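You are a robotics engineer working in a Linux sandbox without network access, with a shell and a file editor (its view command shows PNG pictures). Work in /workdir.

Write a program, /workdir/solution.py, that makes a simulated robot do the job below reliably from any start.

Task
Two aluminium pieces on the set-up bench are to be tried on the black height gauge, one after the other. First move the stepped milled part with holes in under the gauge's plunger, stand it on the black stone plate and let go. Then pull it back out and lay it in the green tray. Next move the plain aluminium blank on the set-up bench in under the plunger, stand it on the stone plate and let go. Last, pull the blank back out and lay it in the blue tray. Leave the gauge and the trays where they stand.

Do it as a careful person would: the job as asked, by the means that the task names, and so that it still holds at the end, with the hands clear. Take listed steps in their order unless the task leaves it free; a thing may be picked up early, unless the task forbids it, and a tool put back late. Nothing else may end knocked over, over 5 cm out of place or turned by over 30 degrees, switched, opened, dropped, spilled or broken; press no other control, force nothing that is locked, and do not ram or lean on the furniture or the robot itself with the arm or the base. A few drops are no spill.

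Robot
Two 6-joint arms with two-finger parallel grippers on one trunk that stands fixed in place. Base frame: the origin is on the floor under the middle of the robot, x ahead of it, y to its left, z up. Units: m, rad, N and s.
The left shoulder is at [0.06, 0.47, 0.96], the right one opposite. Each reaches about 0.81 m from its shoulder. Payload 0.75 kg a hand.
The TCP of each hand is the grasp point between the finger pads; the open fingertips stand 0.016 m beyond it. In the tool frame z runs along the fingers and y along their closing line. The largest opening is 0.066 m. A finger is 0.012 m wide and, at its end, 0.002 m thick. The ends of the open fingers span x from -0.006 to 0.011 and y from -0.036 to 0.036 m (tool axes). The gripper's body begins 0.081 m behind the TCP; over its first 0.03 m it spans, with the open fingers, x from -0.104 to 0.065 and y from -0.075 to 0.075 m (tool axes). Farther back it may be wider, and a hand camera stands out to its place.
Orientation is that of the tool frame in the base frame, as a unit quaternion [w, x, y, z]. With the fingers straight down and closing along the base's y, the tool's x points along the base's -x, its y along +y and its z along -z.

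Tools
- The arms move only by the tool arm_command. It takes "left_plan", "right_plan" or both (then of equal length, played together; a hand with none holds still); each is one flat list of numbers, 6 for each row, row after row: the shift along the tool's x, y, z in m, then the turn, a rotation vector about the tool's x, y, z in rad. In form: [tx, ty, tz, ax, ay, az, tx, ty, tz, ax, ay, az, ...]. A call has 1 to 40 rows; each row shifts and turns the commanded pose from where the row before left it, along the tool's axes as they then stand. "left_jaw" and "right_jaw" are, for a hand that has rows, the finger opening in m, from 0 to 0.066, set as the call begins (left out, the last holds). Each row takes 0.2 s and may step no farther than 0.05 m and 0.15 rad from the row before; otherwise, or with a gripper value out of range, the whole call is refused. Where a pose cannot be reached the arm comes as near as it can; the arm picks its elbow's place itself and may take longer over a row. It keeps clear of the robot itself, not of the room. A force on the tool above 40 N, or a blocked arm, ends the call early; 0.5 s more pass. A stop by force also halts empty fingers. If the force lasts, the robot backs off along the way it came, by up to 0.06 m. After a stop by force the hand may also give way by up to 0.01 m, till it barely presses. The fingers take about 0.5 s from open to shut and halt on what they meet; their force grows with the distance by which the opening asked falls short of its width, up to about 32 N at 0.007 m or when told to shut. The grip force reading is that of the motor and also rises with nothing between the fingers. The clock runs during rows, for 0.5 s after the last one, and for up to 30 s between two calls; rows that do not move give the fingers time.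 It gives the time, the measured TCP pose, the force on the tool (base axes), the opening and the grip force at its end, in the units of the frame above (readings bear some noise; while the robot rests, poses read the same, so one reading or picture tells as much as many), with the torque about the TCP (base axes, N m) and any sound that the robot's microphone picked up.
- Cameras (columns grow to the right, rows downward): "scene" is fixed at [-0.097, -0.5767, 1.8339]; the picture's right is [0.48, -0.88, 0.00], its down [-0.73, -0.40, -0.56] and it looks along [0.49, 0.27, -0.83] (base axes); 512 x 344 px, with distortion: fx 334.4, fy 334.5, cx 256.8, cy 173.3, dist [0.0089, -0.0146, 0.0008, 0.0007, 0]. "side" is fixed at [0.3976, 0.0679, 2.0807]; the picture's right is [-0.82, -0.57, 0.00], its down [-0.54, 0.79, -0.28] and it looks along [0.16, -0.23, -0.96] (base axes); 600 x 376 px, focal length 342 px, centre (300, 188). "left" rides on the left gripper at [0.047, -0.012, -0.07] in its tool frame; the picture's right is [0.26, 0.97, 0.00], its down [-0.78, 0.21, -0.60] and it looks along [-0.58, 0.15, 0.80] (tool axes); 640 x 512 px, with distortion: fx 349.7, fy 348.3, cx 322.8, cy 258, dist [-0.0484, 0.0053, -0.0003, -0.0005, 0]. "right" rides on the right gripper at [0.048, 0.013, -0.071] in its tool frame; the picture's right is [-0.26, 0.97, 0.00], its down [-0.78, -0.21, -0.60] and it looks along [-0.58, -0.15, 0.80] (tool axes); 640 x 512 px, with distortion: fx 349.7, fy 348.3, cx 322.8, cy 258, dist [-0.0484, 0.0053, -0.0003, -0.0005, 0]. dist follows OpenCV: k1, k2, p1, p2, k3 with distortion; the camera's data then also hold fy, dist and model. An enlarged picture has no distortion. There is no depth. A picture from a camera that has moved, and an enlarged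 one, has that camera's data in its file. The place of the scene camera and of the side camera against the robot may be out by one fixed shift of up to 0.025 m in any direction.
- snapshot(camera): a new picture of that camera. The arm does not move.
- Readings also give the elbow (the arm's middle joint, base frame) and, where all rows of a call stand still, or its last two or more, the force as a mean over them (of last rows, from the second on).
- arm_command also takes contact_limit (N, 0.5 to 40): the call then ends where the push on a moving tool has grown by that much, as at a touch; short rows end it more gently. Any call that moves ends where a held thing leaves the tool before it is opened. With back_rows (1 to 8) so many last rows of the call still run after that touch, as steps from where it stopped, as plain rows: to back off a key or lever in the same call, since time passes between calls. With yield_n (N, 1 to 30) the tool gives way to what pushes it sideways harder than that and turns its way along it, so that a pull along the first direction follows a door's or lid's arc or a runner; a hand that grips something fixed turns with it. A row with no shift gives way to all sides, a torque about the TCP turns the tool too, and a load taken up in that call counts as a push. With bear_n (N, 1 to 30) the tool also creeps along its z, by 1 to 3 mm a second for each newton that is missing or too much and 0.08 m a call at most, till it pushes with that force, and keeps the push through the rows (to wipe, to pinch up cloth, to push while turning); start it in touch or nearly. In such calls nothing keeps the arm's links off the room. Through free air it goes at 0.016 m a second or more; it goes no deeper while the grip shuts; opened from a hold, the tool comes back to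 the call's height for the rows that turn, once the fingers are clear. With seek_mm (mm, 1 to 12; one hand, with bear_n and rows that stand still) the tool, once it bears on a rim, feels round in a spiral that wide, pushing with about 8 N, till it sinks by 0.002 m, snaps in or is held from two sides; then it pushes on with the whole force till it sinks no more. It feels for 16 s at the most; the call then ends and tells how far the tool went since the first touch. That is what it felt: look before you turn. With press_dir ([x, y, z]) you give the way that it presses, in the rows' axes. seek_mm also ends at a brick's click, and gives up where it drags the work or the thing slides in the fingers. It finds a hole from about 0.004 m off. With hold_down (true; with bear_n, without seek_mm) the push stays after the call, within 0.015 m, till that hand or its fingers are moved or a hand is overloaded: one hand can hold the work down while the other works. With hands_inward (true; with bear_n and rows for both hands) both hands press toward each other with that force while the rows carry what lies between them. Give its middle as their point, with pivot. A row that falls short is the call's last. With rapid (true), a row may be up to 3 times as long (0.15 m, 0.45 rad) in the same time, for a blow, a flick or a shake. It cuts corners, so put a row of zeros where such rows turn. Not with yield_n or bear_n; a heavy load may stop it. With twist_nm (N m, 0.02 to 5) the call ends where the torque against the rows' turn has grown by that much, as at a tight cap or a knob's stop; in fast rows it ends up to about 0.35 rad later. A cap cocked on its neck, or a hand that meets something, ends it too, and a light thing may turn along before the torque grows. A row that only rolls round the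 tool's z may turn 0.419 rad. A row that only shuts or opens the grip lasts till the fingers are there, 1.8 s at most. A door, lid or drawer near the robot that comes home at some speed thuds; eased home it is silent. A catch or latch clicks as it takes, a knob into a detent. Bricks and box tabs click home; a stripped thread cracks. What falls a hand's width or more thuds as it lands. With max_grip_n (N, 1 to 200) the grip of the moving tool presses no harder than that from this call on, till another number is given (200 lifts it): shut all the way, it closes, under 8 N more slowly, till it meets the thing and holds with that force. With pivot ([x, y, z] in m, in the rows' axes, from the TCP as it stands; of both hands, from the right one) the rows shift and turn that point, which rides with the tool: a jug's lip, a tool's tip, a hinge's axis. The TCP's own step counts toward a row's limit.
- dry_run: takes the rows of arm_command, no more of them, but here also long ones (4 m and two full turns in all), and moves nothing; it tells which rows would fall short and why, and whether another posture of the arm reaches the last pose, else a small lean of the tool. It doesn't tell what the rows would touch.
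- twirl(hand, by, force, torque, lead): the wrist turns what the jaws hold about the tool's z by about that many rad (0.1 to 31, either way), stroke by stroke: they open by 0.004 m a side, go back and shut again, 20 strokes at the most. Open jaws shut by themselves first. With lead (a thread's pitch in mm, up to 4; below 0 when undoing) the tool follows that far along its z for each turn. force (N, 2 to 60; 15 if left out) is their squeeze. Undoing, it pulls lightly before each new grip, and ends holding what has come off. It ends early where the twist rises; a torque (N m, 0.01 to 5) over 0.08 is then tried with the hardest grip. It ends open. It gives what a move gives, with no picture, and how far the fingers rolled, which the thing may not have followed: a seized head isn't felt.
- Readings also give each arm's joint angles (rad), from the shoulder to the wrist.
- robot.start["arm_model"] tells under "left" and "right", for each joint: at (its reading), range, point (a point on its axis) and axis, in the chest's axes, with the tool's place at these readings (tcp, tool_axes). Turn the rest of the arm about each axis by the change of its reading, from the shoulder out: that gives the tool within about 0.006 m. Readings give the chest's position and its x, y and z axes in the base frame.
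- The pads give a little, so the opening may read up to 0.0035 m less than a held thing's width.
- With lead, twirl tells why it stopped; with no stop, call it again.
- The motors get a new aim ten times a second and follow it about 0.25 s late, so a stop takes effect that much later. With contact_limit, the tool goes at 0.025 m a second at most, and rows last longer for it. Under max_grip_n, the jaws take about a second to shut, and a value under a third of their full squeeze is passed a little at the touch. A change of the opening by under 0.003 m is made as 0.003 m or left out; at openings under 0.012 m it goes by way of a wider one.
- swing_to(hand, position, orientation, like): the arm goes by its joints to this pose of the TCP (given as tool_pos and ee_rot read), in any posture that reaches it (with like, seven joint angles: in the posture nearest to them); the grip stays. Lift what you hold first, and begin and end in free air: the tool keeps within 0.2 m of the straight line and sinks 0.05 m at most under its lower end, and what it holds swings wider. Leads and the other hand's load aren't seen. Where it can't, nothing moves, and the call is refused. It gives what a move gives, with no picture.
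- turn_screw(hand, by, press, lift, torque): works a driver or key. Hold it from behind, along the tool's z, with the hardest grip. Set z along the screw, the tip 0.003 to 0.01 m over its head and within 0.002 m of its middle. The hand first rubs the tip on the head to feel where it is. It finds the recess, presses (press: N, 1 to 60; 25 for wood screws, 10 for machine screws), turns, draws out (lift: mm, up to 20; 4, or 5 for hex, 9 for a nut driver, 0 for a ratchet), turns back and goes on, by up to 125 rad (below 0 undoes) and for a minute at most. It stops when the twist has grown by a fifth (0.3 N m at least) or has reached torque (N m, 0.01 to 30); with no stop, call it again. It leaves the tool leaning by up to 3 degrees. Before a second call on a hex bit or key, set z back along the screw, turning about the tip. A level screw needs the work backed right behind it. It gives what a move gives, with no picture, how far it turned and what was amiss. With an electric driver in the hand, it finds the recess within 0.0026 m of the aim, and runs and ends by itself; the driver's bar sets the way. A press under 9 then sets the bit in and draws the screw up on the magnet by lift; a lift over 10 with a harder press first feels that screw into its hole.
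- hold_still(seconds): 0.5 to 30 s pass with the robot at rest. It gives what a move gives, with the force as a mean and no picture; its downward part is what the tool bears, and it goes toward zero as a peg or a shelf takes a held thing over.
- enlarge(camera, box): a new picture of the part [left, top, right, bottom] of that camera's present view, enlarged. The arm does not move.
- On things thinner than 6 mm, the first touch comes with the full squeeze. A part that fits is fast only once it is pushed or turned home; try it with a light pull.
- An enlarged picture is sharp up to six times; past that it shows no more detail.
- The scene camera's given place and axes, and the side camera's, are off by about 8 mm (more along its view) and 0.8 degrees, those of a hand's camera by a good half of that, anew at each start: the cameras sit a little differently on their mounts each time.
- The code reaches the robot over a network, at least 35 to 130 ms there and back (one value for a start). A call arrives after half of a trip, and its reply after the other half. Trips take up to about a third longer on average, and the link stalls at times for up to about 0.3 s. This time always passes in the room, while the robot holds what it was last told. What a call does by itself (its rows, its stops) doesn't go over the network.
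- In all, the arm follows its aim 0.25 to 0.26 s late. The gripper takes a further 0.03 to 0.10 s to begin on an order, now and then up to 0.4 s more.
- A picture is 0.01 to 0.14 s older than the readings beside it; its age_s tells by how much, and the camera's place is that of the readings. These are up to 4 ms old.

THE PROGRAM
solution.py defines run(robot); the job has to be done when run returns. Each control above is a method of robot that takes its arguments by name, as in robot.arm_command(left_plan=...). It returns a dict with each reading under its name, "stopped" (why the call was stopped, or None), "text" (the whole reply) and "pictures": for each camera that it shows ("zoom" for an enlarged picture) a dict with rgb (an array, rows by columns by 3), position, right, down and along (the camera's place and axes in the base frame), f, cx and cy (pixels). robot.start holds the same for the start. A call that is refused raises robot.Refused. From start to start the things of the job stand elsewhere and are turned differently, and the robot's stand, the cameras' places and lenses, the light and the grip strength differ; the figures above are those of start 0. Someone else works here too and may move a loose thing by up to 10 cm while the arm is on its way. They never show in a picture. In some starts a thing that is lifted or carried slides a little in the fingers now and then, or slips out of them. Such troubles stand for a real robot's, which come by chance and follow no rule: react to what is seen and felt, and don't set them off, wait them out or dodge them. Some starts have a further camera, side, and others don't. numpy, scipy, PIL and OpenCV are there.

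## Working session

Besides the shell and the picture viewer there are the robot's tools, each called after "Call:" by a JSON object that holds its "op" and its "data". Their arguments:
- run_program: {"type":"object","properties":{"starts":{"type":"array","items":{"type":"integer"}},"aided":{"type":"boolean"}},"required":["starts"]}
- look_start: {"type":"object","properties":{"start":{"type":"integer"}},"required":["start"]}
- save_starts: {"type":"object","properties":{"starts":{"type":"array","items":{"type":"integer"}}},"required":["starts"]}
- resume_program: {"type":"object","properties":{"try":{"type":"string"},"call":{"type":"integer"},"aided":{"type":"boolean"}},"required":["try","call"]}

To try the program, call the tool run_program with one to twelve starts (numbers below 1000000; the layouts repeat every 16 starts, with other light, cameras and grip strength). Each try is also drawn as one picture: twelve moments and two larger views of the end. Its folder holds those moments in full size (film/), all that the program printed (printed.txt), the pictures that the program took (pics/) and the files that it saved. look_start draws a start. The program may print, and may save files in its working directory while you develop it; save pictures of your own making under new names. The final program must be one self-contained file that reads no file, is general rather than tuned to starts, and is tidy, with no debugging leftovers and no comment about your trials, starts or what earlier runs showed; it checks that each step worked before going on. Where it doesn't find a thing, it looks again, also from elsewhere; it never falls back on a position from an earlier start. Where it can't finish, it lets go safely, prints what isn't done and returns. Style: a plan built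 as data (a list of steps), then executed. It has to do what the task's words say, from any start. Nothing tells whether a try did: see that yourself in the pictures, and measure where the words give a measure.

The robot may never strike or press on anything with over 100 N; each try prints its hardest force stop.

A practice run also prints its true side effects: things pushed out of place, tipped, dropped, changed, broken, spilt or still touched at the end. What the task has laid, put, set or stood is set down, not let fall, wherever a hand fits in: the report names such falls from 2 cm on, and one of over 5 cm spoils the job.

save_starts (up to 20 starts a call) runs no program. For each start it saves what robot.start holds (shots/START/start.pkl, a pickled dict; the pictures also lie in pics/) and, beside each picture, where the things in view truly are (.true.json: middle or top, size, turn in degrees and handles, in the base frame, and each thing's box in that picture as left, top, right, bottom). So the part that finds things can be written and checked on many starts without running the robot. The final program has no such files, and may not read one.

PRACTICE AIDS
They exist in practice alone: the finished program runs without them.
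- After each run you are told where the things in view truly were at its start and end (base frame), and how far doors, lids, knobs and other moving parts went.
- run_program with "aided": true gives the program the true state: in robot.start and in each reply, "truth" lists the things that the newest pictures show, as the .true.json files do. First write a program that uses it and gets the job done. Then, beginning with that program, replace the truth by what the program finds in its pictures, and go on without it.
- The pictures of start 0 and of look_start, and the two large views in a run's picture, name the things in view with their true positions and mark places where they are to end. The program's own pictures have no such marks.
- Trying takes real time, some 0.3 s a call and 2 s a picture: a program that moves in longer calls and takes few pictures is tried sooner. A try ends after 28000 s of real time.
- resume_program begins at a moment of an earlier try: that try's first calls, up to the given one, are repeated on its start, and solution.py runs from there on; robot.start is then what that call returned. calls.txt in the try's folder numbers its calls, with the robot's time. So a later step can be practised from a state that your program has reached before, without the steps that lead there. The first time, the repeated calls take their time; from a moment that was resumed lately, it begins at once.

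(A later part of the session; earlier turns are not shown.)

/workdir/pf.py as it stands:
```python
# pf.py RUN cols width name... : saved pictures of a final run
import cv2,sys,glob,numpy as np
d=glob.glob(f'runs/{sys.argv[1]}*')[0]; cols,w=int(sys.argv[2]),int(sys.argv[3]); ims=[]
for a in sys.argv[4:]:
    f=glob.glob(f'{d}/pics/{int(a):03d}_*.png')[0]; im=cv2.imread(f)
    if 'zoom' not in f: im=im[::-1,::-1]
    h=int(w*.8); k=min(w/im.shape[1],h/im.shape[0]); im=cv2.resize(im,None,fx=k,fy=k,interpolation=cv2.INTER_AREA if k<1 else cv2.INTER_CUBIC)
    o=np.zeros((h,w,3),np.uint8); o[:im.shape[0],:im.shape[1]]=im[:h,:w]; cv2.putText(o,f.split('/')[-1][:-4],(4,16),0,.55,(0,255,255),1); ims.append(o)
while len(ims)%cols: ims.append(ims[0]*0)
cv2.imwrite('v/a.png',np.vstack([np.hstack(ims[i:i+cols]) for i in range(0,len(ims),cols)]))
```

Call:
{"op": "run_program", "data": {"starts": [160,161,162,163,164,165,166,167,168,169,170,171]}}

```text
start 160: the program ran to its end; ended at 1119 s after 394 calls; force stops 0; side effects: blank tray was pushed out of place; picture: runs/048_start160/film.png
truly, at the start (base frame, m): milled part middle [0.622, -0.45, 0.873], turned -180.0 degrees; gauge plate top [0.632, -0.175, 0.89], turned -90.0 degrees; green parts tray top [0.647, 0.144, 0.854], turned -177.0 degrees; aluminium blank middle [0.635, -0.707, 0.87], turned 8.0 degrees; blue blank tray top [0.652, -0.4, 0.854], turned -90.0 degrees; gauge plunger middle [0.632, -0.175, 1.081], slid to -0.0 (shut 0.0, open 0.07); blue blank tray middle [0.652, -0.4, 0.861], turned -90.0 degrees
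truly, at the end (base frame, m): milled part middle [0.599, 0.097, 0.873], turned 122.0 degrees; gauge plate top [0.632, -0.175, 0.89], turned -90.0 degrees; green parts tray top [0.646, 0.144, 0.854], turned -177.0 degrees; aluminium blank middle [0.753, -0.363, 0.874], turned -65.0 degrees; blue blank tray top [0.773, -0.358, 0.854], turned 11.0 degrees; gauge plunger middle [0.632, -0.175, 1.081], slid to -0.0 (shut 0.0, open 0.07)
truly, parts that move: gauge plunger slides from 0 (shut) to 70 (open) mm: -0 at the start, -0 to 33 on the way, -0 at the end; gauge data button slides from 0 (shut) to 2 (open) mm: -0 at the start, -0 to -0 on the way, -0 at the end; bench vise right jaw slides from 0 (shut) to 6 (open) mm: 0 at the start, 0 to 0 on the way, 0 at the end; bench vise left jaw slides from 0 (shut) to 6 (open) mm: 0 at the start, 0 to 0 on the way, 0 at the end; bench vise lever turns from -35 (shut) to 35 (open) degrees: 35 at the start, 35 to 35 on the way, 35 at the end; parts scale tare button slides from 0 (shut) to 2 (open) mm: -0 at the start, -0 to -0 on the way, -0 at the end
Done: bring the arms to rest
Done: find the gauge, the trays and the pieces
Setback: the right arm was held up: stopped in row 17 (right hand): the held thing left the tool; the commanded pose is now the measured one
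Done: stand the milled part on the stone plate
Done: move the milled part in under the plunger and let go
Done: pull the milled part back out
Done: lay the milled part in the green tray
Done: stand the blank on the stone plate
Done: move the blank in under the plunger and let go
Done: pull the blank back out
Setback: the right arm was held up: stopped in row 10 (right hand): the held thing left the tool; the commanded pose is now the measured one
Done: lay the blank in the blue tray
Done: take the hands clear

start 161: the program ran to its end; ended at 672 s after 261 calls; force stops 0; side effects: none; picture: runs/048_start161/film.png
truly, at the start (base frame, m): milled part middle [0.61, -0.343, 0.873], turned -180.0 degrees; gauge plate top [0.62, -0.068, 0.89], turned -90.0 degrees; green parts tray top [0.604, 0.265, 0.854], turned 84.0 degrees; aluminium blank middle [0.547, -0.514, 0.87], turned 38.0 degrees; blue blank tray top [0.64, -0.293, 0.854], turned -90.0 degrees; gauge plunger middle [0.62, -0.068, 1.081], slid to -0.0 (shut 0.0, open 0.07); height gauge middle [0.62, -0.033, 0.995], turned -90.0 degrees; blue blank tray middle [0.64, -0.293, 0.861], turned -90.0 degrees
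truly, at the end (base frame, m): milled part middle [0.601, 0.267, 0.873], turned -157.0 degrees; gauge plate top [0.62, -0.068, 0.89], turned -90.0 degrees; green parts tray top [0.604, 0.265, 0.854], turned 84.0 degrees; aluminium blank middle [0.645, -0.294, 0.874], turned 76.0 degrees; blue blank tray top [0.64, -0.293, 0.854], turned -90.0 degrees; green parts tray middle [0.604, 0.265, 0.861], turned 84.0 degrees; blue blank tray middle [0.64, -0.293, 0.861], turned -90.0 degrees; start button middle [-0.025, -0.698, 1.105], slid to -0.0 (shut 0.0, open 0.004)
truly, parts that move: gauge plunger slides from 0 (shut) to 70 (open) mm: -0 at the start, -0 to 32.1 on the way, -0 at the end; bench vise right jaw slides from 0 (shut) to 6 (open) mm: 0 at the start, 0 to 0 on the way, 0 at the end; start button slides from 0 (shut) to 4 (open) mm: -0 at the start, -0 to -0 on the way, -0 at the end; gauge data button slides from 0 (shut) to 2 (open) mm: -0 at the start, -0 to -0 on the way, -0 at the end; bench vise lever turns from -35 (shut) to 35 (open) degrees: 35 at the start, 35 to 35 on the way, 35 at the end; bench vise left jaw slides from 0 (shut) to 6 (open) mm: 0 at the start, 0 to 0 on the way, 0 at the end; parts scale tare button slides from 0 (shut) to 2 (open) mm: -0 at the start, -0 to -0 on the way, -0 at the end
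Done: bring the arms to rest
Done: find the gauge, the trays and the pieces
Done: stand the milled part on the stone plate
Done: move the milled part in under the plunger and let go
Done: pull the milled part back out
Done: lay the milled part in the green tray
Done: stand the blank on the stone plate
Done: move the blank in under the plunger and let go
Done: pull the blank back out
Done: lay the blank in the blue tray
Done: take the hands clear

start 162: the program ran to its end; ended at 864 s after 312 calls; force stops 0; side effects: none; picture: runs/048_start162/film.png
truly, at the start (base frame, m): milled part middle [0.61, -0.268, 0.873], turned -180.0 degrees; gauge plate top [0.62, 0.007, 0.89], turned -90.0 degrees; green parts tray top [0.591, 0.435, 0.854], turned 91.0 degrees; aluminium blank middle [0.592, -0.424, 0.87], turned 75.0 degrees; blue blank tray top [0.64, -0.218, 0.854], turned -90.0 degrees; start button middle [-0.025, -0.648, 1.105], slid to -0.0 (shut 0.0, open 0.004); gauge plunger middle [0.62, 0.007, 1.081], slid to -0.0 (shut 0.0, open 0.07); gauge data button middle [0.62, -0.011, 1.044], slid to -0.0 (shut 0.0, open 0.002); height gauge middle [0.62, 0.042, 0.995], turned -90.0 degrees; vise clamp switch middle [-0.042, -0.641, 1.19], turned to -45.0 degrees (shut -45.0, open 45.0); stop button middle [-0.095, -0.648, 1.105], slid to -0.0 (shut 0.0, open 0.004); main switch middle [-0.042, -0.641, 1.285], turned to 45.0 degrees (shut -45.0, open 45.0)
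truly, at the end (base frame, m): milled part middle [0.592, 0.44, 0.873], turned -150.0 degrees; gauge plate top [0.62, 0.007, 0.89], turned -90.0 degrees; green parts tray top [0.591, 0.435, 0.854], turned 91.0 degrees; aluminium blank middle [0.664, -0.221, 0.874], turned 74.0 degrees; blue blank tray top [0.64, -0.218, 0.854], turned -90.0 degrees; green parts tray middle [0.591, 0.435, 0.861], turned 91.0 degrees; start button middle [-0.025, -0.648, 1.105], slid to -0.0 (shut 0.0, open 0.004); vise clamp switch middle [-0.042, -0.641, 1.19], turned to -45.0 degrees (shut -45.0, open 45.0)
truly, parts that move: start button slides from 0 (shut) to 4 (open) mm: -0 at the start, -0 to -0 on the way, -0 at the end; gauge plunger slides from 0 (shut) to 70 (open) mm: -0 at the start, -0 to 33.3 on the way, -0 at the end; gauge data button slides from 0 (shut) to 2 (open) mm: -0 at the start, -0 to -0 on the way, -0 at the end; vise clamp switch turns from -45 (shut) to 45 (open) degrees: -45 at the start, -45 to -45 on the way, -45 at the end; stop button slides from 0 (shut) to 4 (open) mm: -0 at the start, -0 to -0 on the way, -0 at the end; main switch turns from -45 (shut) to 45 (open) degrees: 45 at the start, 45 to 45 on the way, 45 at the end; bench vise right jaw slides from 0 (shut) to 6 (open) mm: 0 at the start, 0 to 0 on the way, 0 at the end; bench vise lever turns from -35 (shut) to 35 (open) degrees: 35 at the start, 35 to 35 on the way, 35 at the end
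Done: bring the arms to rest
Done: find the gauge, the trays and the pieces
Done: stand the milled part on the stone plate
Done: move the milled part in under the plunger and let go
Done: pull the milled part back out
Setback: the left arm was held up: stopped in row 6 (left hand): the held thing left the tool; the commanded pose is now the measured one
Done: lay the milled part in the green tray
Done: stand the blank on the stone plate
Done: move the blank in under the plunger and let go
Done: pull the blank back out
Done: lay the blank in the blue tray
Done: take the hands clear

start 163: the program ran to its end; ended at 764 s after 275 calls; force stops 0; side effects: none; picture: runs/048_start163/film.png
truly, at the start (base frame, m): milled part middle [0.61, -0.241, 0.873], turned 180.0 degrees; gauge plate top [0.62, 0.034, 0.89], turned -90.0 degrees; green parts tray top [0.609, 0.348, 0.854], turned 175.0 degrees; aluminium blank middle [0.56, -0.432, 0.87], turned -95.0 degrees; blue blank tray top [0.64, -0.191, 0.854], turned -90.0 degrees; gauge plunger middle [0.62, 0.034, 1.081], slid to -0.0 (shut 0.0, open 0.07); gauge data button middle [0.62, 0.016, 1.044], slid to -0.0 (shut 0.0, open 0.002); height gauge middle [0.62, 0.069, 0.995], turned -90.0 degrees; blue blank tray middle [0.64, -0.191, 0.861], turned -90.0 degrees
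truly, at the end (base frame, m): milled part middle [0.61, 0.351, 0.873], turned -170.0 degrees; gauge plate top [0.619, 0.034, 0.89], turned -90.0 degrees; green parts tray top [0.609, 0.348, 0.854], turned 175.0 degrees; aluminium blank middle [0.663, -0.192, 0.874], turned -105.0 degrees; blue blank tray top [0.64, -0.191, 0.854], turned -90.0 degrees; green parts tray middle [0.609, 0.348, 0.861], turned 175.0 degrees
truly, parts that move: gauge plunger slides from 0 (shut) to 70 (open) mm: -0 at the start, -0 to 37.8 on the way, -0 at the end; gauge data button slides from 0 (shut) to 2 (open) mm: -0 at the start, -0 to -0 on the way, -0 at the end; bench vise right jaw slides from 0 (shut) to 6 (open) mm: 0 at the start, 0 to 0 on the way, 0 at the end; bench vise lever turns from -35 (shut) to 35 (open) degrees: 35 at the start, 35 to 35 on the way, 35 at the end; bench vise left jaw slides from 0 (shut) to 6 (open) mm: 0 at the start, 0 to 0 on the way, 0 at the end; parts scale tare button slides from 0 (shut) to 2 (open) mm: -0 at the start, -0 to -0 on the way, -0 at the end
Done: bring the arms to rest
Done: find the gauge, the trays and the pieces
Done: stand the milled part on the stone plate
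Done: move the milled part in under the plunger and let go
Done: pull the milled part back out
Done: lay the milled part in the green tray
Done: stand the blank on the stone plate
Done: move the blank in under the plunger and let go
Done: pull the blank back out
Done: lay the blank in the blue tray
Done: take the hands clear

start 164: the program ran to its end; ended at 802 s after 295 calls; force stops 2, the hardest at 40 N; side effects: none; picture: runs/048_start164/film.png
truly, at the start (base frame, m): milled part middle [0.61, -0.266, 0.873], turned -180.0 degrees; gauge plate top [0.62, 0.009, 0.89], turned -90.0 degrees; green parts tray top [0.604, 0.413, 0.854], turned -168.0 degrees; aluminium blank middle [0.577, -0.511, 0.87], turned -77.0 degrees; blue blank tray top [0.64, -0.216, 0.854], turned -90.0 degrees; start button middle [-0.025, -0.648, 1.105], slid to -0.0 (shut 0.0, open 0.004); gauge plunger middle [0.62, 0.009, 1.081], slid to -0.0 (shut 0.0, open 0.07); height gauge middle [0.62, 0.044, 0.995], turned -90.0 degrees; stop button middle [-0.095, -0.648, 1.105], slid to -0.0 (shut 0.0, open 0.004); emergency stop button middle [-0.095, -0.628, 1.02], slid to 0.0 (shut 0.0, open 0.008)
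truly, at the end (base frame, m): milled part middle [0.608, 0.415, 0.873], turned -154.0 degrees; gauge plate top [0.621, 0.008, 0.89], turned -90.0 degrees; green parts tray top [0.604, 0.413, 0.854], turned -168.0 degrees; aluminium blank middle [0.641, -0.219, 0.874], turned -30.0 degrees; blue blank tray top [0.64, -0.216, 0.854], turned -90.0 degrees; green parts tray middle [0.604, 0.413, 0.861], turned -168.0 degrees; start button middle [-0.025, -0.648, 1.105], slid to -0.0 (shut 0.0, open 0.004)
truly, parts that move: start button slides from 0 (shut) to 4 (open) mm: -0 at the start, -0 to -0 on the way, -0 at the end; gauge plunger slides from 0 (shut) to 70 (open) mm: -0 at the start, -0 to 23.1 on the way, -0 at the end; stop button slides from 0 (shut) to 4 (open) mm: -0 at the start, -0 to -0 on the way, -0 at the end; emergency stop button slides from 0 (shut) to 8 (open) mm: 0 at the start, 0 to 0 on the way, 0 at the end; bench vise right jaw slides from 0 (shut) to 6 (open) mm: 0 at the start, 0 to 0 on the way, 0 at the end; gauge data button slides from 0 (shut) to 2 (open) mm: -0 at the start, -0 to -0 on the way, -0 at the end; bench vise left jaw slides from 0 (shut) to 6 (open) mm: 0 at the start, 0 to 0 on the way, 0 at the end; bench vise lever turns from -35 (shut) to 35 (open) degrees: 35 at the start, 35 to 35 on the way, 35 at the end
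Done: bring the arms to rest
Done: find the gauge, the trays and the pieces
Done: stand the milled part on the stone plate
Done: move the milled part in under the plunger and let go
Done: pull the milled part back out
Done: lay the milled part in the green tray
Done: stand the blank on the stone plate
Done: move the blank in under the plunger and let go
Done: pull the blank back out
Done: lay the blank in the blue tray
Done: take the hands clear

start 165: the program ran to its end; ended at 677 s after 256 calls; force stops 0; side effects: none; picture: runs/048_start165/film.png
truly, at the start (base frame, m): milled part middle [0.559, -0.3, 0.873], turned -180.0 degrees; gauge plate top [0.569, -0.025, 0.89], turned -90.0 degrees; green parts tray top [0.599, 0.262, 0.854], turned -88.0 degrees; aluminium blank middle [0.597, -0.447, 0.87], turned 35.0 degrees; blue blank tray top [0.589, -0.25, 0.854], turned -90.0 degrees; gauge plunger middle [0.569, -0.025, 1.081], slid to -0.0 (shut 0.0, open 0.07); height gauge middle [0.569, 0.01, 0.995], turned -90.0 degrees; blue blank tray middle [0.589, -0.25, 0.861], turned -90.0 degrees; green parts tray middle [0.599, 0.262, 0.861], turned -88.0 degrees
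truly, at the end (base frame, m): milled part middle [0.598, 0.264, 0.873], turned -177.0 degrees; gauge plate top [0.568, -0.024, 0.89], turned -90.0 degrees; green parts tray top [0.599, 0.262, 0.854], turned -88.0 degrees; aluminium blank middle [0.59, -0.248, 0.874], turned 90.0 degrees; blue blank tray top [0.589, -0.25, 0.854], turned -90.0 degrees; blue blank tray middle [0.589, -0.25, 0.861], turned -90.0 degrees; green parts tray middle [0.599, 0.262, 0.861], turned -88.0 degrees
truly, parts that move: gauge plunger slides from 0 (shut) to 70 (open) mm: -0 at the start, -0 to 34.1 on the way, -0 at the end; gauge data button slides from 0 (shut) to 2 (open) mm: -0 at the start, -0 to -0 on the way, -0 at the end; bench vise right jaw slides from 0 (shut) to 6 (open) mm: 0 at the start, 0 to 0 on the way, 0 at the end; bench vise left jaw slides from 0 (shut) to 6 (open) mm: 0 at the start, 0 to 0 on the way, 0 at the end; bench vise lever turns from -35 (shut) to 35 (open) degrees: 35 at the start, 35 to 35 on the way, 35 at the end; parts scale tare button slides from 0 (shut) to 2 (open) mm: -0 at the start, -0 to -0 on the way, -0 at the end
Done: bring the arms to rest
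Done: find the gauge, the trays and the pieces
Done: stand the milled part on the stone plate
Done: move the milled part in under the plunger and let go
Done: pull the milled part back out
Done: lay the milled part in the green tray
Done: stand the blank on the stone plate
Done: move the blank in under the plunger and let go
Done: pull the blank back out
Done: lay the blank in the blue tray
Done: take the hands clear

start 166: the program ran to its end; ended at 1003 s after 351 calls; force stops 1, the hardest at 40 N; side effects: none; picture: runs/048_start166/film.png
truly, at the start (base frame, m): milled part middle [0.66, -0.198, 0.873], turned -180.0 degrees; gauge plate top [0.67, 0.077, 0.89], turned -90.0 degrees; green parts tray top [0.647, 0.454, 0.854], turned 175.0 degrees; aluminium blank middle [0.606, -0.421, 0.87], turned 2.0 degrees; blue blank tray top [0.69, -0.148, 0.854], turned -90.0 degrees; start button middle [0.025, -0.598, 1.105], slid to -0.0 (shut 0.0, open 0.004); vise clamp switch middle [0.008, -0.591, 1.19], turned to -45.0 degrees (shut -45.0, open 45.0); main switch middle [0.008, -0.591, 1.285], turned to 45.0 degrees (shut -45.0, open 45.0); emergency stop button middle [-0.045, -0.578, 1.02], slid to 0.0 (shut 0.0, open 0.008); work light switch middle [-0.098, -0.591, 1.19], turned to 45.0 degrees (shut -45.0, open 45.0); gauge plunger middle [0.67, 0.077, 1.081], slid to -0.0 (shut 0.0, open 0.07); gauge data button middle [0.67, 0.059, 1.044], slid to -0.0 (shut 0.0, open 0.002); program switch middle [-0.098, -0.591, 1.285], turned to -45.0 degrees (shut -45.0, open 45.0); height gauge middle [0.67, 0.112, 0.995], turned -90.0 degrees
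truly, at the end (base frame, m): milled part middle [0.653, 0.458, 0.873], turned -154.0 degrees; gauge plate top [0.672, 0.076, 0.89], turned -90.0 degrees; green parts tray top [0.647, 0.454, 0.854], turned 175.0 degrees; aluminium blank middle [0.69, -0.146, 0.874], turned -27.0 degrees; blue blank tray top [0.69, -0.148, 0.854], turned -90.0 degrees; start button middle [0.025, -0.598, 1.105], slid to -0.0 (shut 0.0, open 0.004); vise clamp switch middle [0.008, -0.591, 1.19], turned to -45.0 degrees (shut -45.0, open 45.0); green parts tray middle [0.647, 0.454, 0.861], turned 175.0 degrees; main switch middle [0.008, -0.591, 1.285], turned to 45.0 degrees (shut -45.0, open 45.0); emergency stop button middle [-0.045, -0.578, 1.02], slid to 0.0 (shut 0.0, open 0.008)
truly, parts that move: start button slides from 0 (shut) to 4 (open) mm: -0 at the start, -0 to -0 on the way, -0 at the end; vise clamp switch turns from -45 (shut) to 45 (open) degrees: -45 at the start, -45 to -45 on the way, -45 at the end; main switch turns from -45 (shut) to 45 (open) degrees: 45 at the start, 45 to 45 on the way, 45 at the end; emergency stop button slides from 0 (shut) to 8 (open) mm: 0 at the start, 0 to 0 on the way, 0 at the end; work light switch turns from -45 (shut) to 45 (open) degrees: 45 at the start, 45 to 45 on the way, 45 at the end; gauge plunger slides from 0 (shut) to 70 (open) mm: -0 at the start, -0 to 23.6 on the way, -0 at the end; gauge data button slides from 0 (shut) to 2 (open) mm: -0 at the start, -0 to -0 on the way, -0 at the end; program switch turns from -45 (shut) to 45 (open) degrees: -45 at the start, -45 to -45 on the way, -45 at the end
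Done: bring the arms to rest
Done: find the gauge, the trays and the pieces
Setback: the right arm was held up: stopped in row 4 (right hand): the held thing left the tool; the commanded pose is now the measured one
Done: stand the milled part on the stone plate
Done: move the milled part in under the plunger and let go
Done: pull the milled part back out
Done: lay the milled part in the green tray
Done: stand the blank on the stone plate
Done: move the blank in under the plunger and let go
Done: pull the blank back out
Done: lay the blank in the blue tray
Done: take the hands clear

start 167: the program ran to its end; ended at 860 s after 300 calls; force stops 0; side effects: none; picture: runs/048_start167/film.png
truly, at the start (base frame, m): milled part middle [0.628, -0.15, 0.873], turned -180.0 degrees; gauge plate top [0.638, 0.125, 0.89], turned -90.0 degrees; green parts tray top [0.658, 0.42, 0.854], turned -90.0 degrees; aluminium blank middle [0.675, -0.326, 0.87], turned 22.0 degrees; blue blank tray top [0.658, -0.1, 0.854], turned -90.0 degrees; start button middle [0.025, -0.598, 1.105], slid to -0.0 (shut 0.0, open 0.004); vise clamp switch middle [0.008, -0.591, 1.19], turned to -45.0 degrees (shut -45.0, open 45.0); stop button middle [-0.045, -0.598, 1.105], slid to -0.0 (shut 0.0, open 0.004); emergency stop button middle [-0.045, -0.578, 1.02], slid to 0.0 (shut 0.0, open 0.008); gauge plunger middle [0.638, 0.125, 1.081], slid to -0.0 (shut 0.0, open 0.07); reset button middle [-0.115, -0.598, 1.105], slid to -0.0 (shut 0.0, open 0.004); gauge data button middle [0.638, 0.107, 1.044], slid to -0.0 (shut 0.0, open 0.002); height gauge middle [0.638, 0.16, 0.995], turned -90.0 degrees
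truly, at the end (base frame, m): milled part middle [0.659, 0.421, 0.873], turned -60.0 degrees; gauge plate top [0.637, 0.125, 0.89], turned -90.0 degrees; green parts tray top [0.658, 0.42, 0.854], turned -90.0 degrees; aluminium blank middle [0.616, -0.102, 0.874], turned 70.0 degrees; blue blank tray top [0.658, -0.1, 0.854], turned -90.0 degrees; vise clamp switch middle [0.008, -0.591, 1.19], turned to -45.0 degrees (shut -45.0, open 45.0); green parts tray middle [0.658, 0.42, 0.861], turned -90.0 degrees; stop button middle [-0.045, -0.598, 1.105], slid to -0.0 (shut 0.0, open 0.004); emergency stop button middle [-0.045, -0.578, 1.02], slid to 0.0 (shut 0.0, open 0.008); gauge plunger middle [0.637, 0.125, 1.081], slid to -0.0 (shut 0.0, open 0.07)
truly, parts that move: start button slides from 0 (shut) to 4 (open) mm: -0 at the start, -0 to -0 on the way, -0 at the end; vise clamp switch turns from -45 (shut) to 45 (open) degrees: -45 at the start, -45 to -45 on the way, -45 at the end; stop button slides from 0 (shut) to 4 (open) mm: -0 at the start, -0 to -0 on the way, -0 at the end; emergency stop button slides from 0 (shut) to 8 (open) mm: 0 at the start, 0 to 0 on the way, 0 at the end; gauge plunger slides from 0 (shut) to 70 (open) mm: -0 at the start, -0 to 27.2 on the way, -0 at the end; reset button slides from 0 (shut) to 4 (open) mm: -0 at the start, -0 to -0 on the way, -0 at the end; gauge data button slides from 0 (shut) to 2 (open) mm: -0 at the start, -0 to -0 on the way, -0 at the end; bench vise right jaw slides from 0 (shut) to 6 (open) mm: 0 at the start, 0 to 0 on the way, 0 at the end
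Done: bring the arms to rest
Done: find the gauge, the trays and the pieces
Done: stand the milled part on the stone plate
Done: move the milled part in under the plunger and let go
Done: pull the milled part back out
Done: lay the milled part in the green tray
Done: stand the blank on the stone plate
Done: move the blank in under the plunger and let go
Done: pull the blank back out
Done: lay the blank in the blue tray
Done: take the hands clear

start 168: the program ran to its end; ended at 786 s after 282 calls; force stops 0; side effects: none; picture: runs/048_start168/film.png
truly, at the start (base frame, m): milled part middle [0.638, -0.2, 0.873], turned -180.0 degrees; gauge plate top [0.648, 0.075, 0.89], turned -90.0 degrees; green parts tray top [0.64, 0.417, 0.854], turned 104.0 degrees; aluminium blank middle [0.636, -0.46, 0.87], turned 66.0 degrees; blue blank tray top [0.668, -0.15, 0.854], turned -90.0 degrees; start button middle [-0.025, -0.648, 1.105], slid to -0.0 (shut 0.0, open 0.004); vise clamp switch middle [-0.042, -0.641, 1.19], turned to -45.0 degrees (shut -45.0, open 45.0); gauge plunger middle [0.648, 0.075, 1.081], slid to -0.0 (shut 0.0, open 0.07); stop button middle [-0.095, -0.648, 1.105], slid to -0.0 (shut 0.0, open 0.004); height gauge middle [0.648, 0.11, 0.995], turned -90.0 degrees; emergency stop button middle [-0.095, -0.628, 1.02], slid to 0.0 (shut 0.0, open 0.008); main switch middle [-0.042, -0.641, 1.285], turned to 45.0 degrees (shut -45.0, open 45.0)
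truly, at the end (base frame, m): milled part middle [0.636, 0.422, 0.873], turned -150.0 degrees; gauge plate top [0.647, 0.076, 0.89], turned -90.0 degrees; green parts tray top [0.64, 0.417, 0.854], turned 104.0 degrees; aluminium blank middle [0.693, -0.148, 0.874], turned 89.0 degrees; blue blank tray top [0.668, -0.15, 0.854], turned -90.0 degrees; green parts tray middle [0.64, 0.417, 0.861], turned 104.0 degrees; start button middle [-0.025, -0.648, 1.105], slid to -0.0 (shut 0.0, open 0.004); vise clamp switch middle [-0.042, -0.641, 1.19], turned to -45.0 degrees (shut -45.0, open 45.0)
truly, parts that move: start button slides from 0 (shut) to 4 (open) mm: -0 at the start, -0 to -0 on the way, -0 at the end; vise clamp switch turns from -45 (shut) to 45 (open) degrees: -45 at the start, -45 to -45 on the way, -45 at the end; gauge plunger slides from 0 (shut) to 70 (open) mm: -0 at the start, -0 to 35.6 on the way, -0 at the end; stop button slides from 0 (shut) to 4 (open) mm: -0 at the start, -0 to -0 on the way, -0 at the end; emergency stop button slides from 0 (shut) to 8 (open) mm: 0 at the start, 0 to 0 on the way, 0 at the end; main switch turns from -45 (shut) to 45 (open) degrees: 45 at the start, 45 to 45 on the way, 45 at the end; bench vise right jaw slides from 0 (shut) to 6 (open) mm: 0 at the start, 0 to 0 on the way, 0 at the end; bench vise lever turns from -35 (shut) to 35 (open) degrees: 35 at the start, 35 to 35 on the way, 35 at the end
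Done: bring the arms to rest
Done: find the gauge, the trays and the pieces
Done: stand the milled part on the stone plate
Done: move the milled part in under the plunger and let go
Done: pull the milled part back out
Done: lay the milled part in the green tray
Done: stand the blank on the stone plate
Done: move the blank in under the plunger and let go
Done: pull the blank back out
Done: lay the blank in the blue tray
Done: take the hands clear

start 169: the program ran to its end; ended at 948 s after 335 calls; force stops 0; side effects: none; picture: runs/048_start169/film.png
truly, at the start (base frame, m): milled part middle [0.644, -0.2, 0.873], turned 180.0 degrees; gauge plate top [0.654, 0.075, 0.89], turned -90.0 degrees; green parts tray top [0.609, 0.405, 0.854], turned 81.0 degrees; aluminium blank middle [0.665, -0.463, 0.87], turned 53.0 degrees; blue blank tray top [0.674, -0.15, 0.854], turned -90.0 degrees; start button middle [-0.025, -0.648, 1.105], slid to -0.0 (shut 0.0, open 0.004); gauge plunger middle [0.654, 0.075, 1.081], slid to -0.0 (shut 0.0, open 0.07); height gauge middle [0.654, 0.11, 0.995], turned -90.0 degrees; emergency stop button middle [-0.095, -0.628, 1.02], slid to 0.0 (shut 0.0, open 0.008); main switch middle [-0.042, -0.64, 1.285], turned to 45.0 degrees (shut -45.0, open 45.0)
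truly, at the end (base frame, m): milled part middle [0.611, 0.408, 0.873], turned -160.0 degrees; gauge plate top [0.653, 0.075, 0.89], turned -90.0 degrees; green parts tray top [0.614, 0.405, 0.854], turned 81.0 degrees; aluminium blank middle [0.697, -0.151, 0.874], turned 87.0 degrees; blue blank tray top [0.674, -0.15, 0.854], turned -90.0 degrees; green parts tray middle [0.614, 0.405, 0.861], turned 81.0 degrees; start button middle [-0.025, -0.648, 1.105], slid to -0.0 (shut 0.0, open 0.004); vise clamp switch middle [-0.042, -0.64, 1.19], turned to -45.0 degrees (shut -45.0, open 45.0)
truly, parts that move: start button slides from 0 (shut) to 4 (open) mm: -0 at the start, -0 to -0 on the way, -0 at the end; gauge plunger slides from 0 (shut) to 70 (open) mm: -0 at the start, -0 to 35.2 on the way, -0 at the end; emergency stop button slides from 0 (shut) to 8 (open) mm: 0 at the start, 0 to 0 on the way, 0 at the end; main switch turns from -45 (shut) to 45 (open) degrees: 45 at the start, 45 to 45 on the way, 45 at the end; bench vise right jaw slides from 0 (shut) to 6 (open) mm: 0 at the start, 0 to 0 on the way, 0 at the end; bench vise lever turns from -35 (shut) to 35 (open) degrees: 35 at the start, 35 to 35 on the way, 35 at the end; gauge data button slides from 0 (shut) to 2 (open) mm: -0 at the start, -0 to -0 on the way, -0 at the end; bench vise left jaw slides from 0 (shut) to 6 (open) mm: 0 at the start, 0 to 0 on the way, 0 at the end
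Done: bring the arms to rest
Done: find the gauge, the trays and the pieces
Done: stand the milled part on the stone plate
Done: move the milled part in under the plunger and let go
Done: pull the milled part back out
Setback: the left arm was held up: stopped in row 4 (left hand): the held thing left the tool; the commanded pose is now the measured one
Done: lay the milled part in the green tray
Done: stand the blank on the stone plate
Done: move the blank in under the plunger and let go
Done: pull the blank back out
Done: lay the blank in the blue tray
Done: take the hands clear

start 170: the program ran to its end; ended at 745 s after 273 calls; force stops 0; side effects: none; picture: runs/048_start170/film.png
truly, at the start (base frame, m): milled part middle [0.61, -0.285, 0.873], turned -180.0 degrees; gauge plate top [0.62, -0.01, 0.89], turned -90.0 degrees; green parts tray top [0.64, 0.285, 0.854], turned -90.0 degrees; aluminium blank middle [0.587, -0.48, 0.87], turned -143.0 degrees; blue blank tray top [0.64, -0.235, 0.854], turned -90.0 degrees; start button middle [-0.025, -0.648, 1.105], slid to -0.0 (shut 0.0, open 0.004); gauge plunger middle [0.62, -0.01, 1.081], slid to -0.0 (shut 0.0, open 0.07); height gauge middle [0.62, 0.025, 0.995], turned -90.0 degrees; emergency stop button middle [-0.095, -0.628, 1.02], slid to 0.0 (shut 0.0, open 0.008)
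truly, at the end (base frame, m): milled part middle [0.637, 0.287, 0.873], turned -166.0 degrees; gauge plate top [0.62, -0.01, 0.89], turned -90.0 degrees; green parts tray top [0.64, 0.285, 0.854], turned -90.0 degrees; aluminium blank middle [0.643, -0.236, 0.874], turned -90.0 degrees; blue blank tray top [0.64, -0.235, 0.854], turned -90.0 degrees; green parts tray middle [0.64, 0.285, 0.861], turned -90.0 degrees; start button middle [-0.025, -0.648, 1.105], slid to -0.0 (shut 0.0, open 0.004); blue blank tray middle [0.64, -0.235, 0.861], turned -90.0 degrees
truly, parts that move: start button slides from 0 (shut) to 4 (open) mm: -0 at the start, -0 to -0 on the way, -0 at the end; gauge plunger slides from 0 (shut) to 70 (open) mm: -0 at the start, -0 to 31.8 on the way, -0 at the end; emergency stop button slides from 0 (shut) to 8 (open) mm: 0 at the start, 0 to 0 on the way, 0 at the end; bench vise right jaw slides from 0 (shut) to 6 (open) mm: 0 at the start, 0 to 0 on the way, 0 at the end; bench vise lever turns from -35 (shut) to 35 (open) degrees: 35 at the start, 35 to 35 on the way, 35 at the end; gauge data button slides from 0 (shut) to 2 (open) mm: -0 at the start, -0 to -0 on the way, -0 at the end; bench vise left jaw slides from 0 (shut) to 6 (open) mm: 0 at the start, 0 to 0 on the way, 0 at the end; parts scale tare button slides from 0 (shut) to 2 (open) mm: -0 at the start, -0 to -0 on the way, -0 at the end
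Done: bring the arms to rest
Done: find the gauge, the trays and the pieces
Done: stand the milled part on the stone plate
Done: move the milled part in under the plunger and let go
Done: pull the milled part back out
Done: lay the milled part in the green tray
Done: stand the blank on the stone plate
Done: move the blank in under the plunger and let go
Done: pull the blank back out
Done: lay the blank in the blue tray
Done: take the hands clear

start 171: the program ran to its end; ended at 722 s after 280 calls; force stops 0; side effects: none; picture: runs/048_start171/film.png
truly, at the start (base frame, m): milled part middle [0.572, -0.3, 0.873], turned -180.0 degrees; gauge plate top [0.582, -0.025, 0.89], turned -90.0 degrees; green parts tray top [0.602, 0.27, 0.854], turned -90.0 degrees; aluminium blank middle [0.616, -0.469, 0.87], turned -10.0 degrees; blue blank tray top [0.602, -0.25, 0.854], turned -90.0 degrees; gauge plunger middle [0.582, -0.025, 1.081], slid to -0.0 (shut 0.0, open 0.07); height gauge middle [0.582, 0.01, 0.995], turned -90.0 degrees; emergency stop button middle [-0.095, -0.728, 1.02], slid to 0.0 (shut 0.0, open 0.008)
truly, at the end (base frame, m): milled part middle [0.6, 0.275, 0.873], turned -164.0 degrees; gauge plate top [0.582, -0.025, 0.89], turned -90.0 degrees; green parts tray top [0.602, 0.27, 0.854], turned -90.0 degrees; aluminium blank middle [0.602, -0.252, 0.874], turned -15.0 degrees; blue blank tray top [0.602, -0.25, 0.854], turned -90.0 degrees; green parts tray middle [0.602, 0.27, 0.861], turned -90.0 degrees; blue blank tray middle [0.602, -0.25, 0.861], turned -90.0 degrees
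truly, parts that move: gauge plunger slides from 0 (shut) to 70 (open) mm: -0 at the start, -0 to 30.3 on the way, -0 at the end; emergency stop button slides from 0 (shut) to 8 (open) mm: 0 at the start, 0 to 0 on the way, 0 at the end; bench vise right jaw slides from 0 (shut) to 6 (open) mm: 0 at the start, 0 to 0 on the way, 0 at the end; gauge data button slides from 0 (shut) to 2 (open) mm: -0 at the start, -0 to -0 on the way, -0 at the end; bench vise left jaw slides from 0 (shut) to 6 (open) mm: 0 at the start, 0 to 0 on the way, 0 at the end; bench vise lever turns from -35 (shut) to 35 (open) degrees: 35 at the start, 35 to 35 on the way, 35 at the end
Done: bring the arms to rest
Done: find the gauge, the trays and the pieces
Done: stand the milled part on the stone plate
Done: move the milled part in under the plunger and let go
Done: pull the milled part back out
Done: lay the milled part in the green tray
Done: stand the blank on the stone plate
Done: move the blank in under the plunger and let go
Done: pull the blank back out
Done: lay the blank in the blue tray
Done: take the hands clear
```

View /workdir/runs/048_start160/film.png

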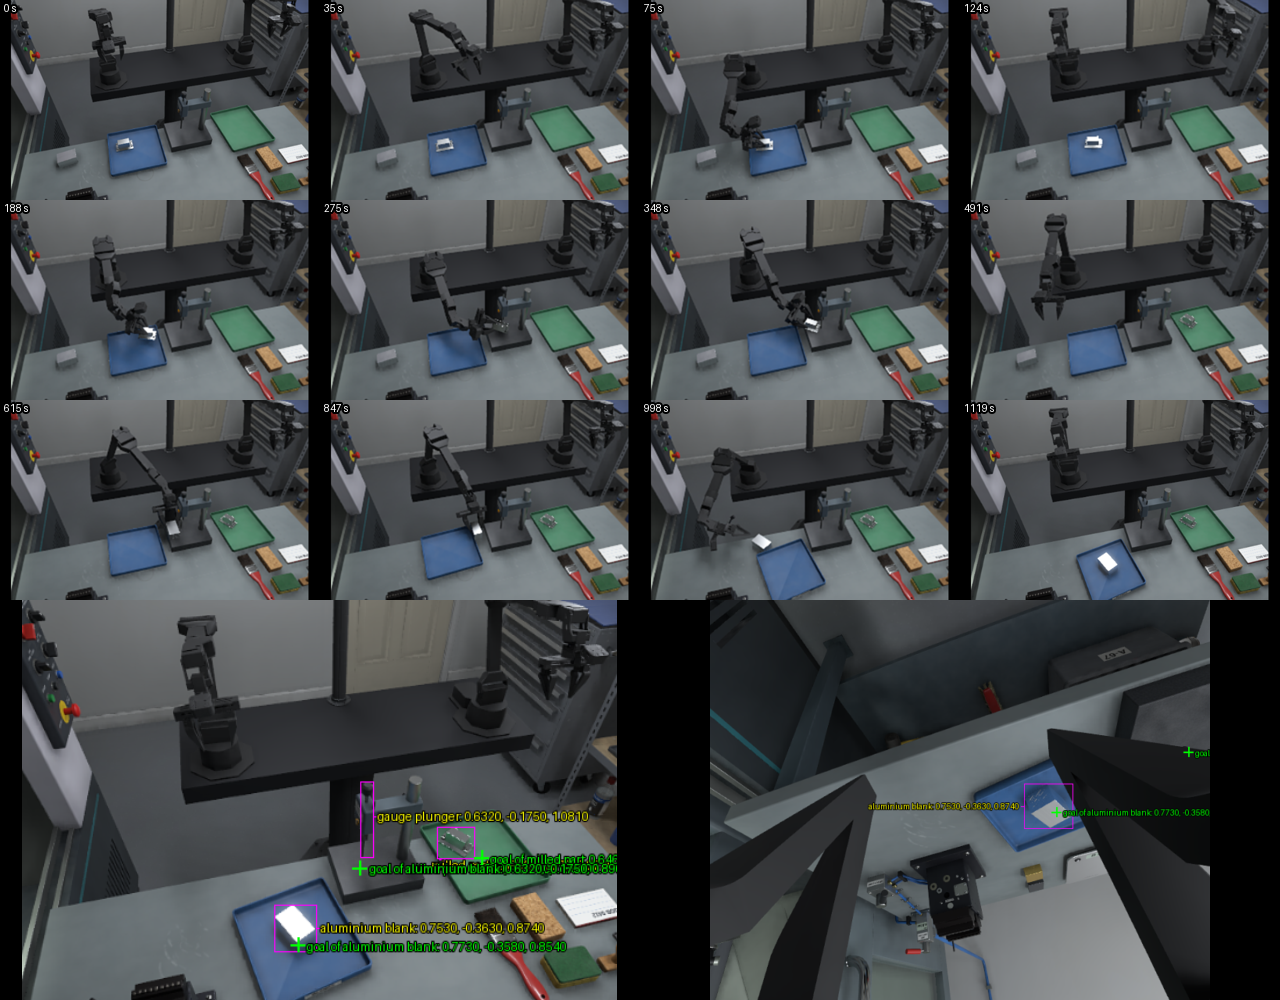

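```bash
cd /workdir; ls runs/048_start160 runs/048_start160/film; ls runs/048_start160/pics | wc -l; ls runs/048_start160/pics | tr '\n' ' ' | sed 's/.png//g; s/[0-9a-z_]*\.json //g' | cut -c1-1800; head -5 runs/048_start160/calls.txt | cut -c1-200; grep -n -i "stop\|jaw" runs/048_start160/calls.txt | cut -c1-160 | head -60
```

```text
runs/048_start160:
calls.txt
film
film.png
pics
printed.txt
solution.py

runs/048_start160/film:
00_0s.png
01_35s.png
02_75s.png
03_124s.png
04_188s.png
05_275s.png
06_348s.png
07_491s.png
08_615s.png
09_847s.png
10_998s.png
11_1119s.png
192
000_left 000_right 000_scene 000_side 008_zoom 009_zoom 010_zoom 011_zoom 013_zoom 014_zoom 015_zoom 016_zoom 017_zoom 018_zoom 020_zoom 021_zoom 022_zoom 023_zoom 024_zoom 026_zoom 027_zoom 028_zoom 029_zoom 030_zoom 031_zoom 032_zoom 034_zoom 035_zoom 036_zoom 039_right 041_right 044_right 048_right 067_zoom 068_zoom 072_left 074_left 077_left 083_right 085_right 088_right 092_right 102_right 113_right 115_right 119_right 125_right 153_right 155_right 158_right 165_right 174_right 176_right 179_right 182_right 206_right 209_right 213_right 216_right 240_right 249_right 252_right 256_right 262_right 289_right 291_right 295_right 300_right 310_right 312_right 314_right 318_right 333_zoom 334_zoom 337_left 342_right 344_right 346_right 349_right 368_zoom 369_zoom 373_left 377_right 379_right 381_right 385_right 407_zoom 408_zoom 411_left 415_right 417_right 420_right 422_right 425_right 441_right 444_right 
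1 2.0 s arm_command
2 4.7 s arm_command
3 5.5 s swing_to
4 6.9 s arm_command
5 9.3 s arm_command
```

```bash
cd /workdir && python pf.py 048_start160 4 400 318 333 334 342 344 346 349 368 369 377 381 385; sed -n 275,345p runs/048_start160/calls.txt | awk '{printf "%s:%s:%s ", $1,$2,substr($4,1,4)}' | cut -c1-1400
```

```text
275:744.7:snap 276:746.7:arm_ 277:749.3:arm_ 278:750.8:arm_ 279:752.8:arm_ 280:754.4:arm_ 281:755.7:arm_ 282:758.7:arm_ 283:759.5:swin 284:760.8:arm_ 285:762.6:arm_ 286:765.5:arm_ 287:768.5:arm_ 288:776.3:arm_ 289:776.3:enla 290:776.4:enla 291:785.5:arm_ 292:789.5:arm_ 293:789.5:snap 294:798.3:arm_ 295:802.5:arm_ 296:806.7:arm_ 297:806.7:snap 298:809.1:arm_ 299:809.2:snap 300:828.9:arm_ 301:829.0:snap 302:834.0:arm_ 303:836.4:arm_ 304:836.4:snap 305:838.4:arm_ 306:841.2:arm_ 307:847.3:arm_ 308:850.1:arm_ 309:851.7:arm_ 310:854.6:arm_ 311:857.2:arm_ 312:859.8:arm_ 313:862.3:arm_ 314:865.1:arm_ 315:866.8:arm_ 316:868.8:arm_ 317:870.1:arm_ 318:871.7:arm_ 319:874.9:arm_ 320:877.8:arm_ 321:884.8:arm_ 322:884.9:enla 323:884.9:enla 324:894.0:arm_ 325:898.4:arm_ 326:898.5:snap 327:907.2:arm_ 328:911.4:arm_ 329:914.2:arm_ 330:914.2:snap 331:916.6:arm_ 332:916.6:snap 333:937.4:arm_ 334:937.5:snap 335:947.5:arm_ 336:949.6:arm_ 337:949.7:snap 338:951.7:arm_ 339:953.8:arm_ 340:955.4:arm_ 341:957.4:arm_ 342:958.9:arm_ 343:960.5:arm_ 344:965.8:arm_ 345:970.6:arm_ 
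```

View /workdir/v/a.png

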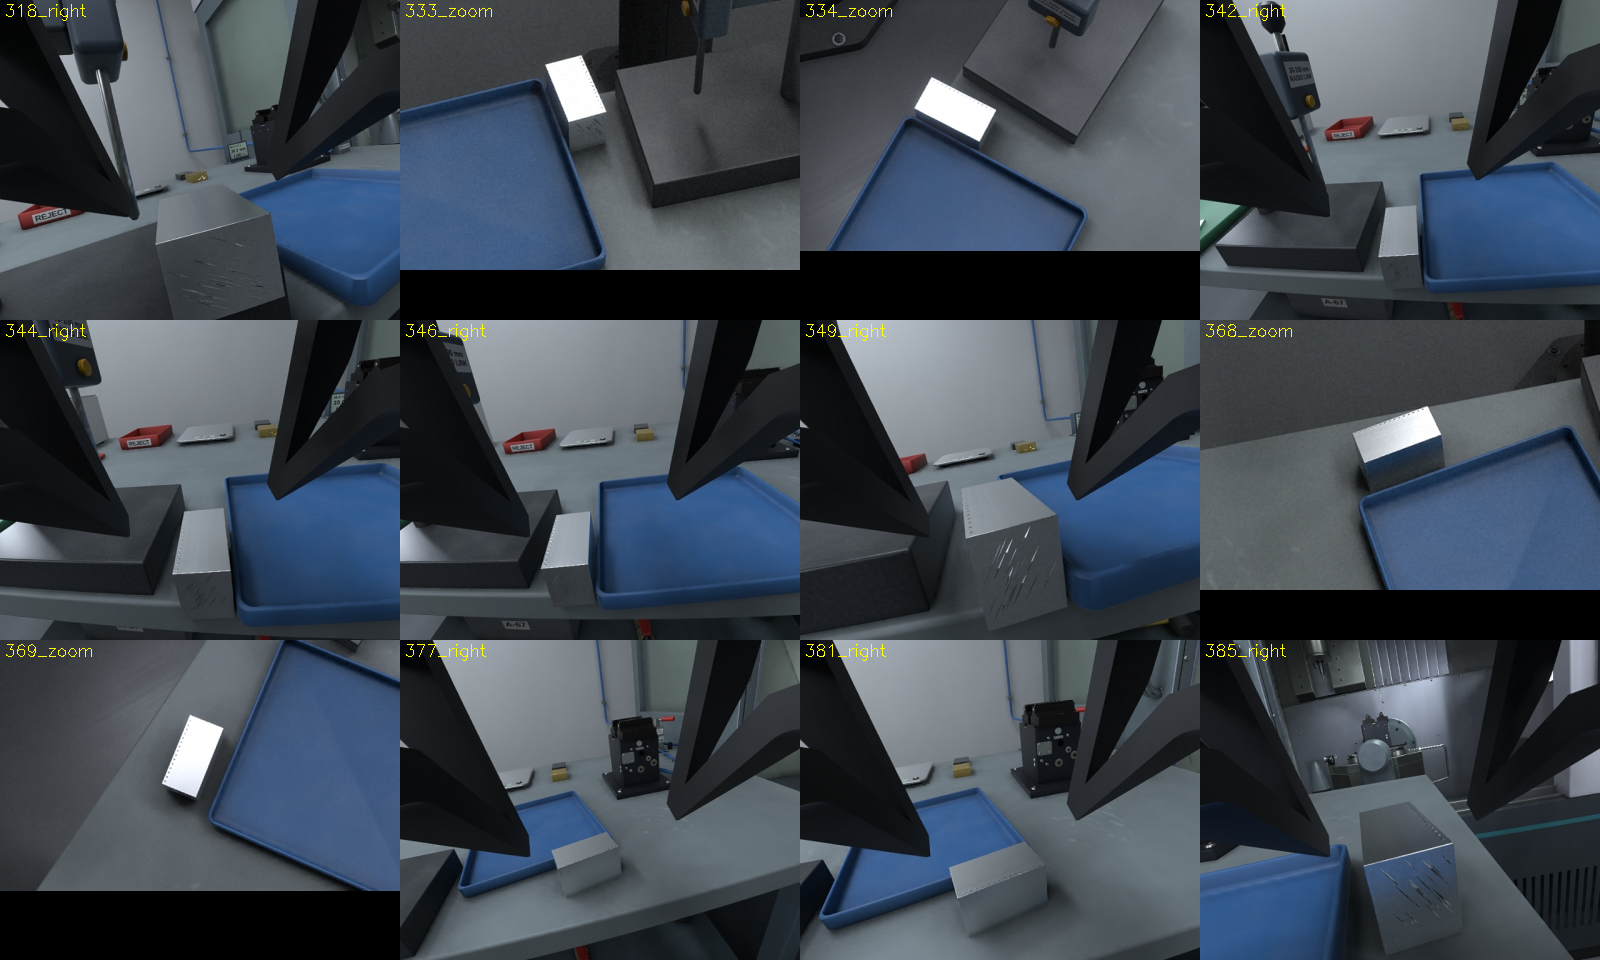

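```bash
cd /workdir && cat fresh.py; cat drop.py; ls shots | tr '\n' ' '; cat replay.py | head -30
```

```text
_ji0=Job.__init__
def _ji(s,rec):
    now=rec.start; rec.start=_pk.load(open('/workdir/shots/%d/start.pkl'%_FRESH,'rb')); _ji0(s,rec)
    for a in s.arms: a.read(now); a.anchor()
Job.__init__=_ji

def _exp(J,piece,tray):
    old=Job.set_down
    def drop(J,arm):
        arm.reach(shifted(arm.pose,UP*.01),.004); arm.jaw(OPEN); Job.set_down=old; raise Setback('DROPPED')
    for x,y,yaw in _DROPS:
        goals=J.gauge.pose@upright(np.array([x/1e3,y/1e3,PLATE_TOP]),(yaw+span(-20,20,10))*DEGREE); Job.set_down=drop
        attempt(J.move,piece,lambda:J.best_motion(piece,piece.pose,(goals[:,None],np.abs(span(-2,2,1))))); Job.set_down=old
        ok=any(attempt(J.recover) for _ in range(3)); _ev('RESULT',ok)
        if not ok: break
        if not any(attempt(J.recover) and attempt(J.carry,piece,lambda:J.plate_goals(piece,J.right)) is None for _ in range(3)): break
    raise SystemExit
PLAN[_RESUME[1]]=PLAN[_RESUME[1]]._replace(action=_exp)
0 1 10 101 105 11 12 13 14 15 2 3 4 5 6 7 8 9 # replay.py RUN call...   -> overlays of the sights made at these call numbers ; also dumps cases to RUN/cases.pkl
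import sys,glob,pickle,copy
RUN=glob.glob(f'runs/{sys.argv[1]}*')[0]; WANT=[int(a) for a in sys.argv[2:]]
exec(open('dev.py').read()); 
exec(compile(open(RUN+'/solution.py').read(),'sol','exec'))
class Replay:
    class Refused(Exception): pass
    def __init__(s): s.start,s.calls=pickle.load(open(RUN+'/calls.pkl','rb')); s.i=0
    def __getattr__(s,n):
        def call(**k):
            if s.i>=len(s.calls) or (WANT and s.i>=max(WANT)): raise SystemExit
            m,kk,r=s.calls[s.i]; s.i+=1
            if m!=n: _print('diverged at',s.i,m,n); raise SystemExit
            return r
        return call
IMS=[]; _s2=Map.sight
def s3(M,view,body,radius):
    ok=_s2(M,view,body,radius)
    if len(_CALLS) in WANT:
        cam=_FITS[-1].camera if ok else view.pose
        IMS.append(overlay(view,cam,_FITS[-1].placed if ok else M.placed(),f'{len(_CALLS)} {body.name} '+(f'{_FITS[-1].quality[body]:.2f}' if ok else 'FAIL'),k=2,flip=True))
    return ok
Map.sight=s3
_ji=Job.__init__
def ji(s,r):
    global J; _ji(s,r); J=s
Job.__init__=ji
R=Replay()
try: run(R)
except SystemExit: pass
```

Call:
{"op": "save_starts", "data": {"starts": [160]}}

```text
shots/160: start.pkl, pics/000_scene.true.json, pics/000_right.true.json, pics/000_left.true.json, pics/000_side.true.json
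```

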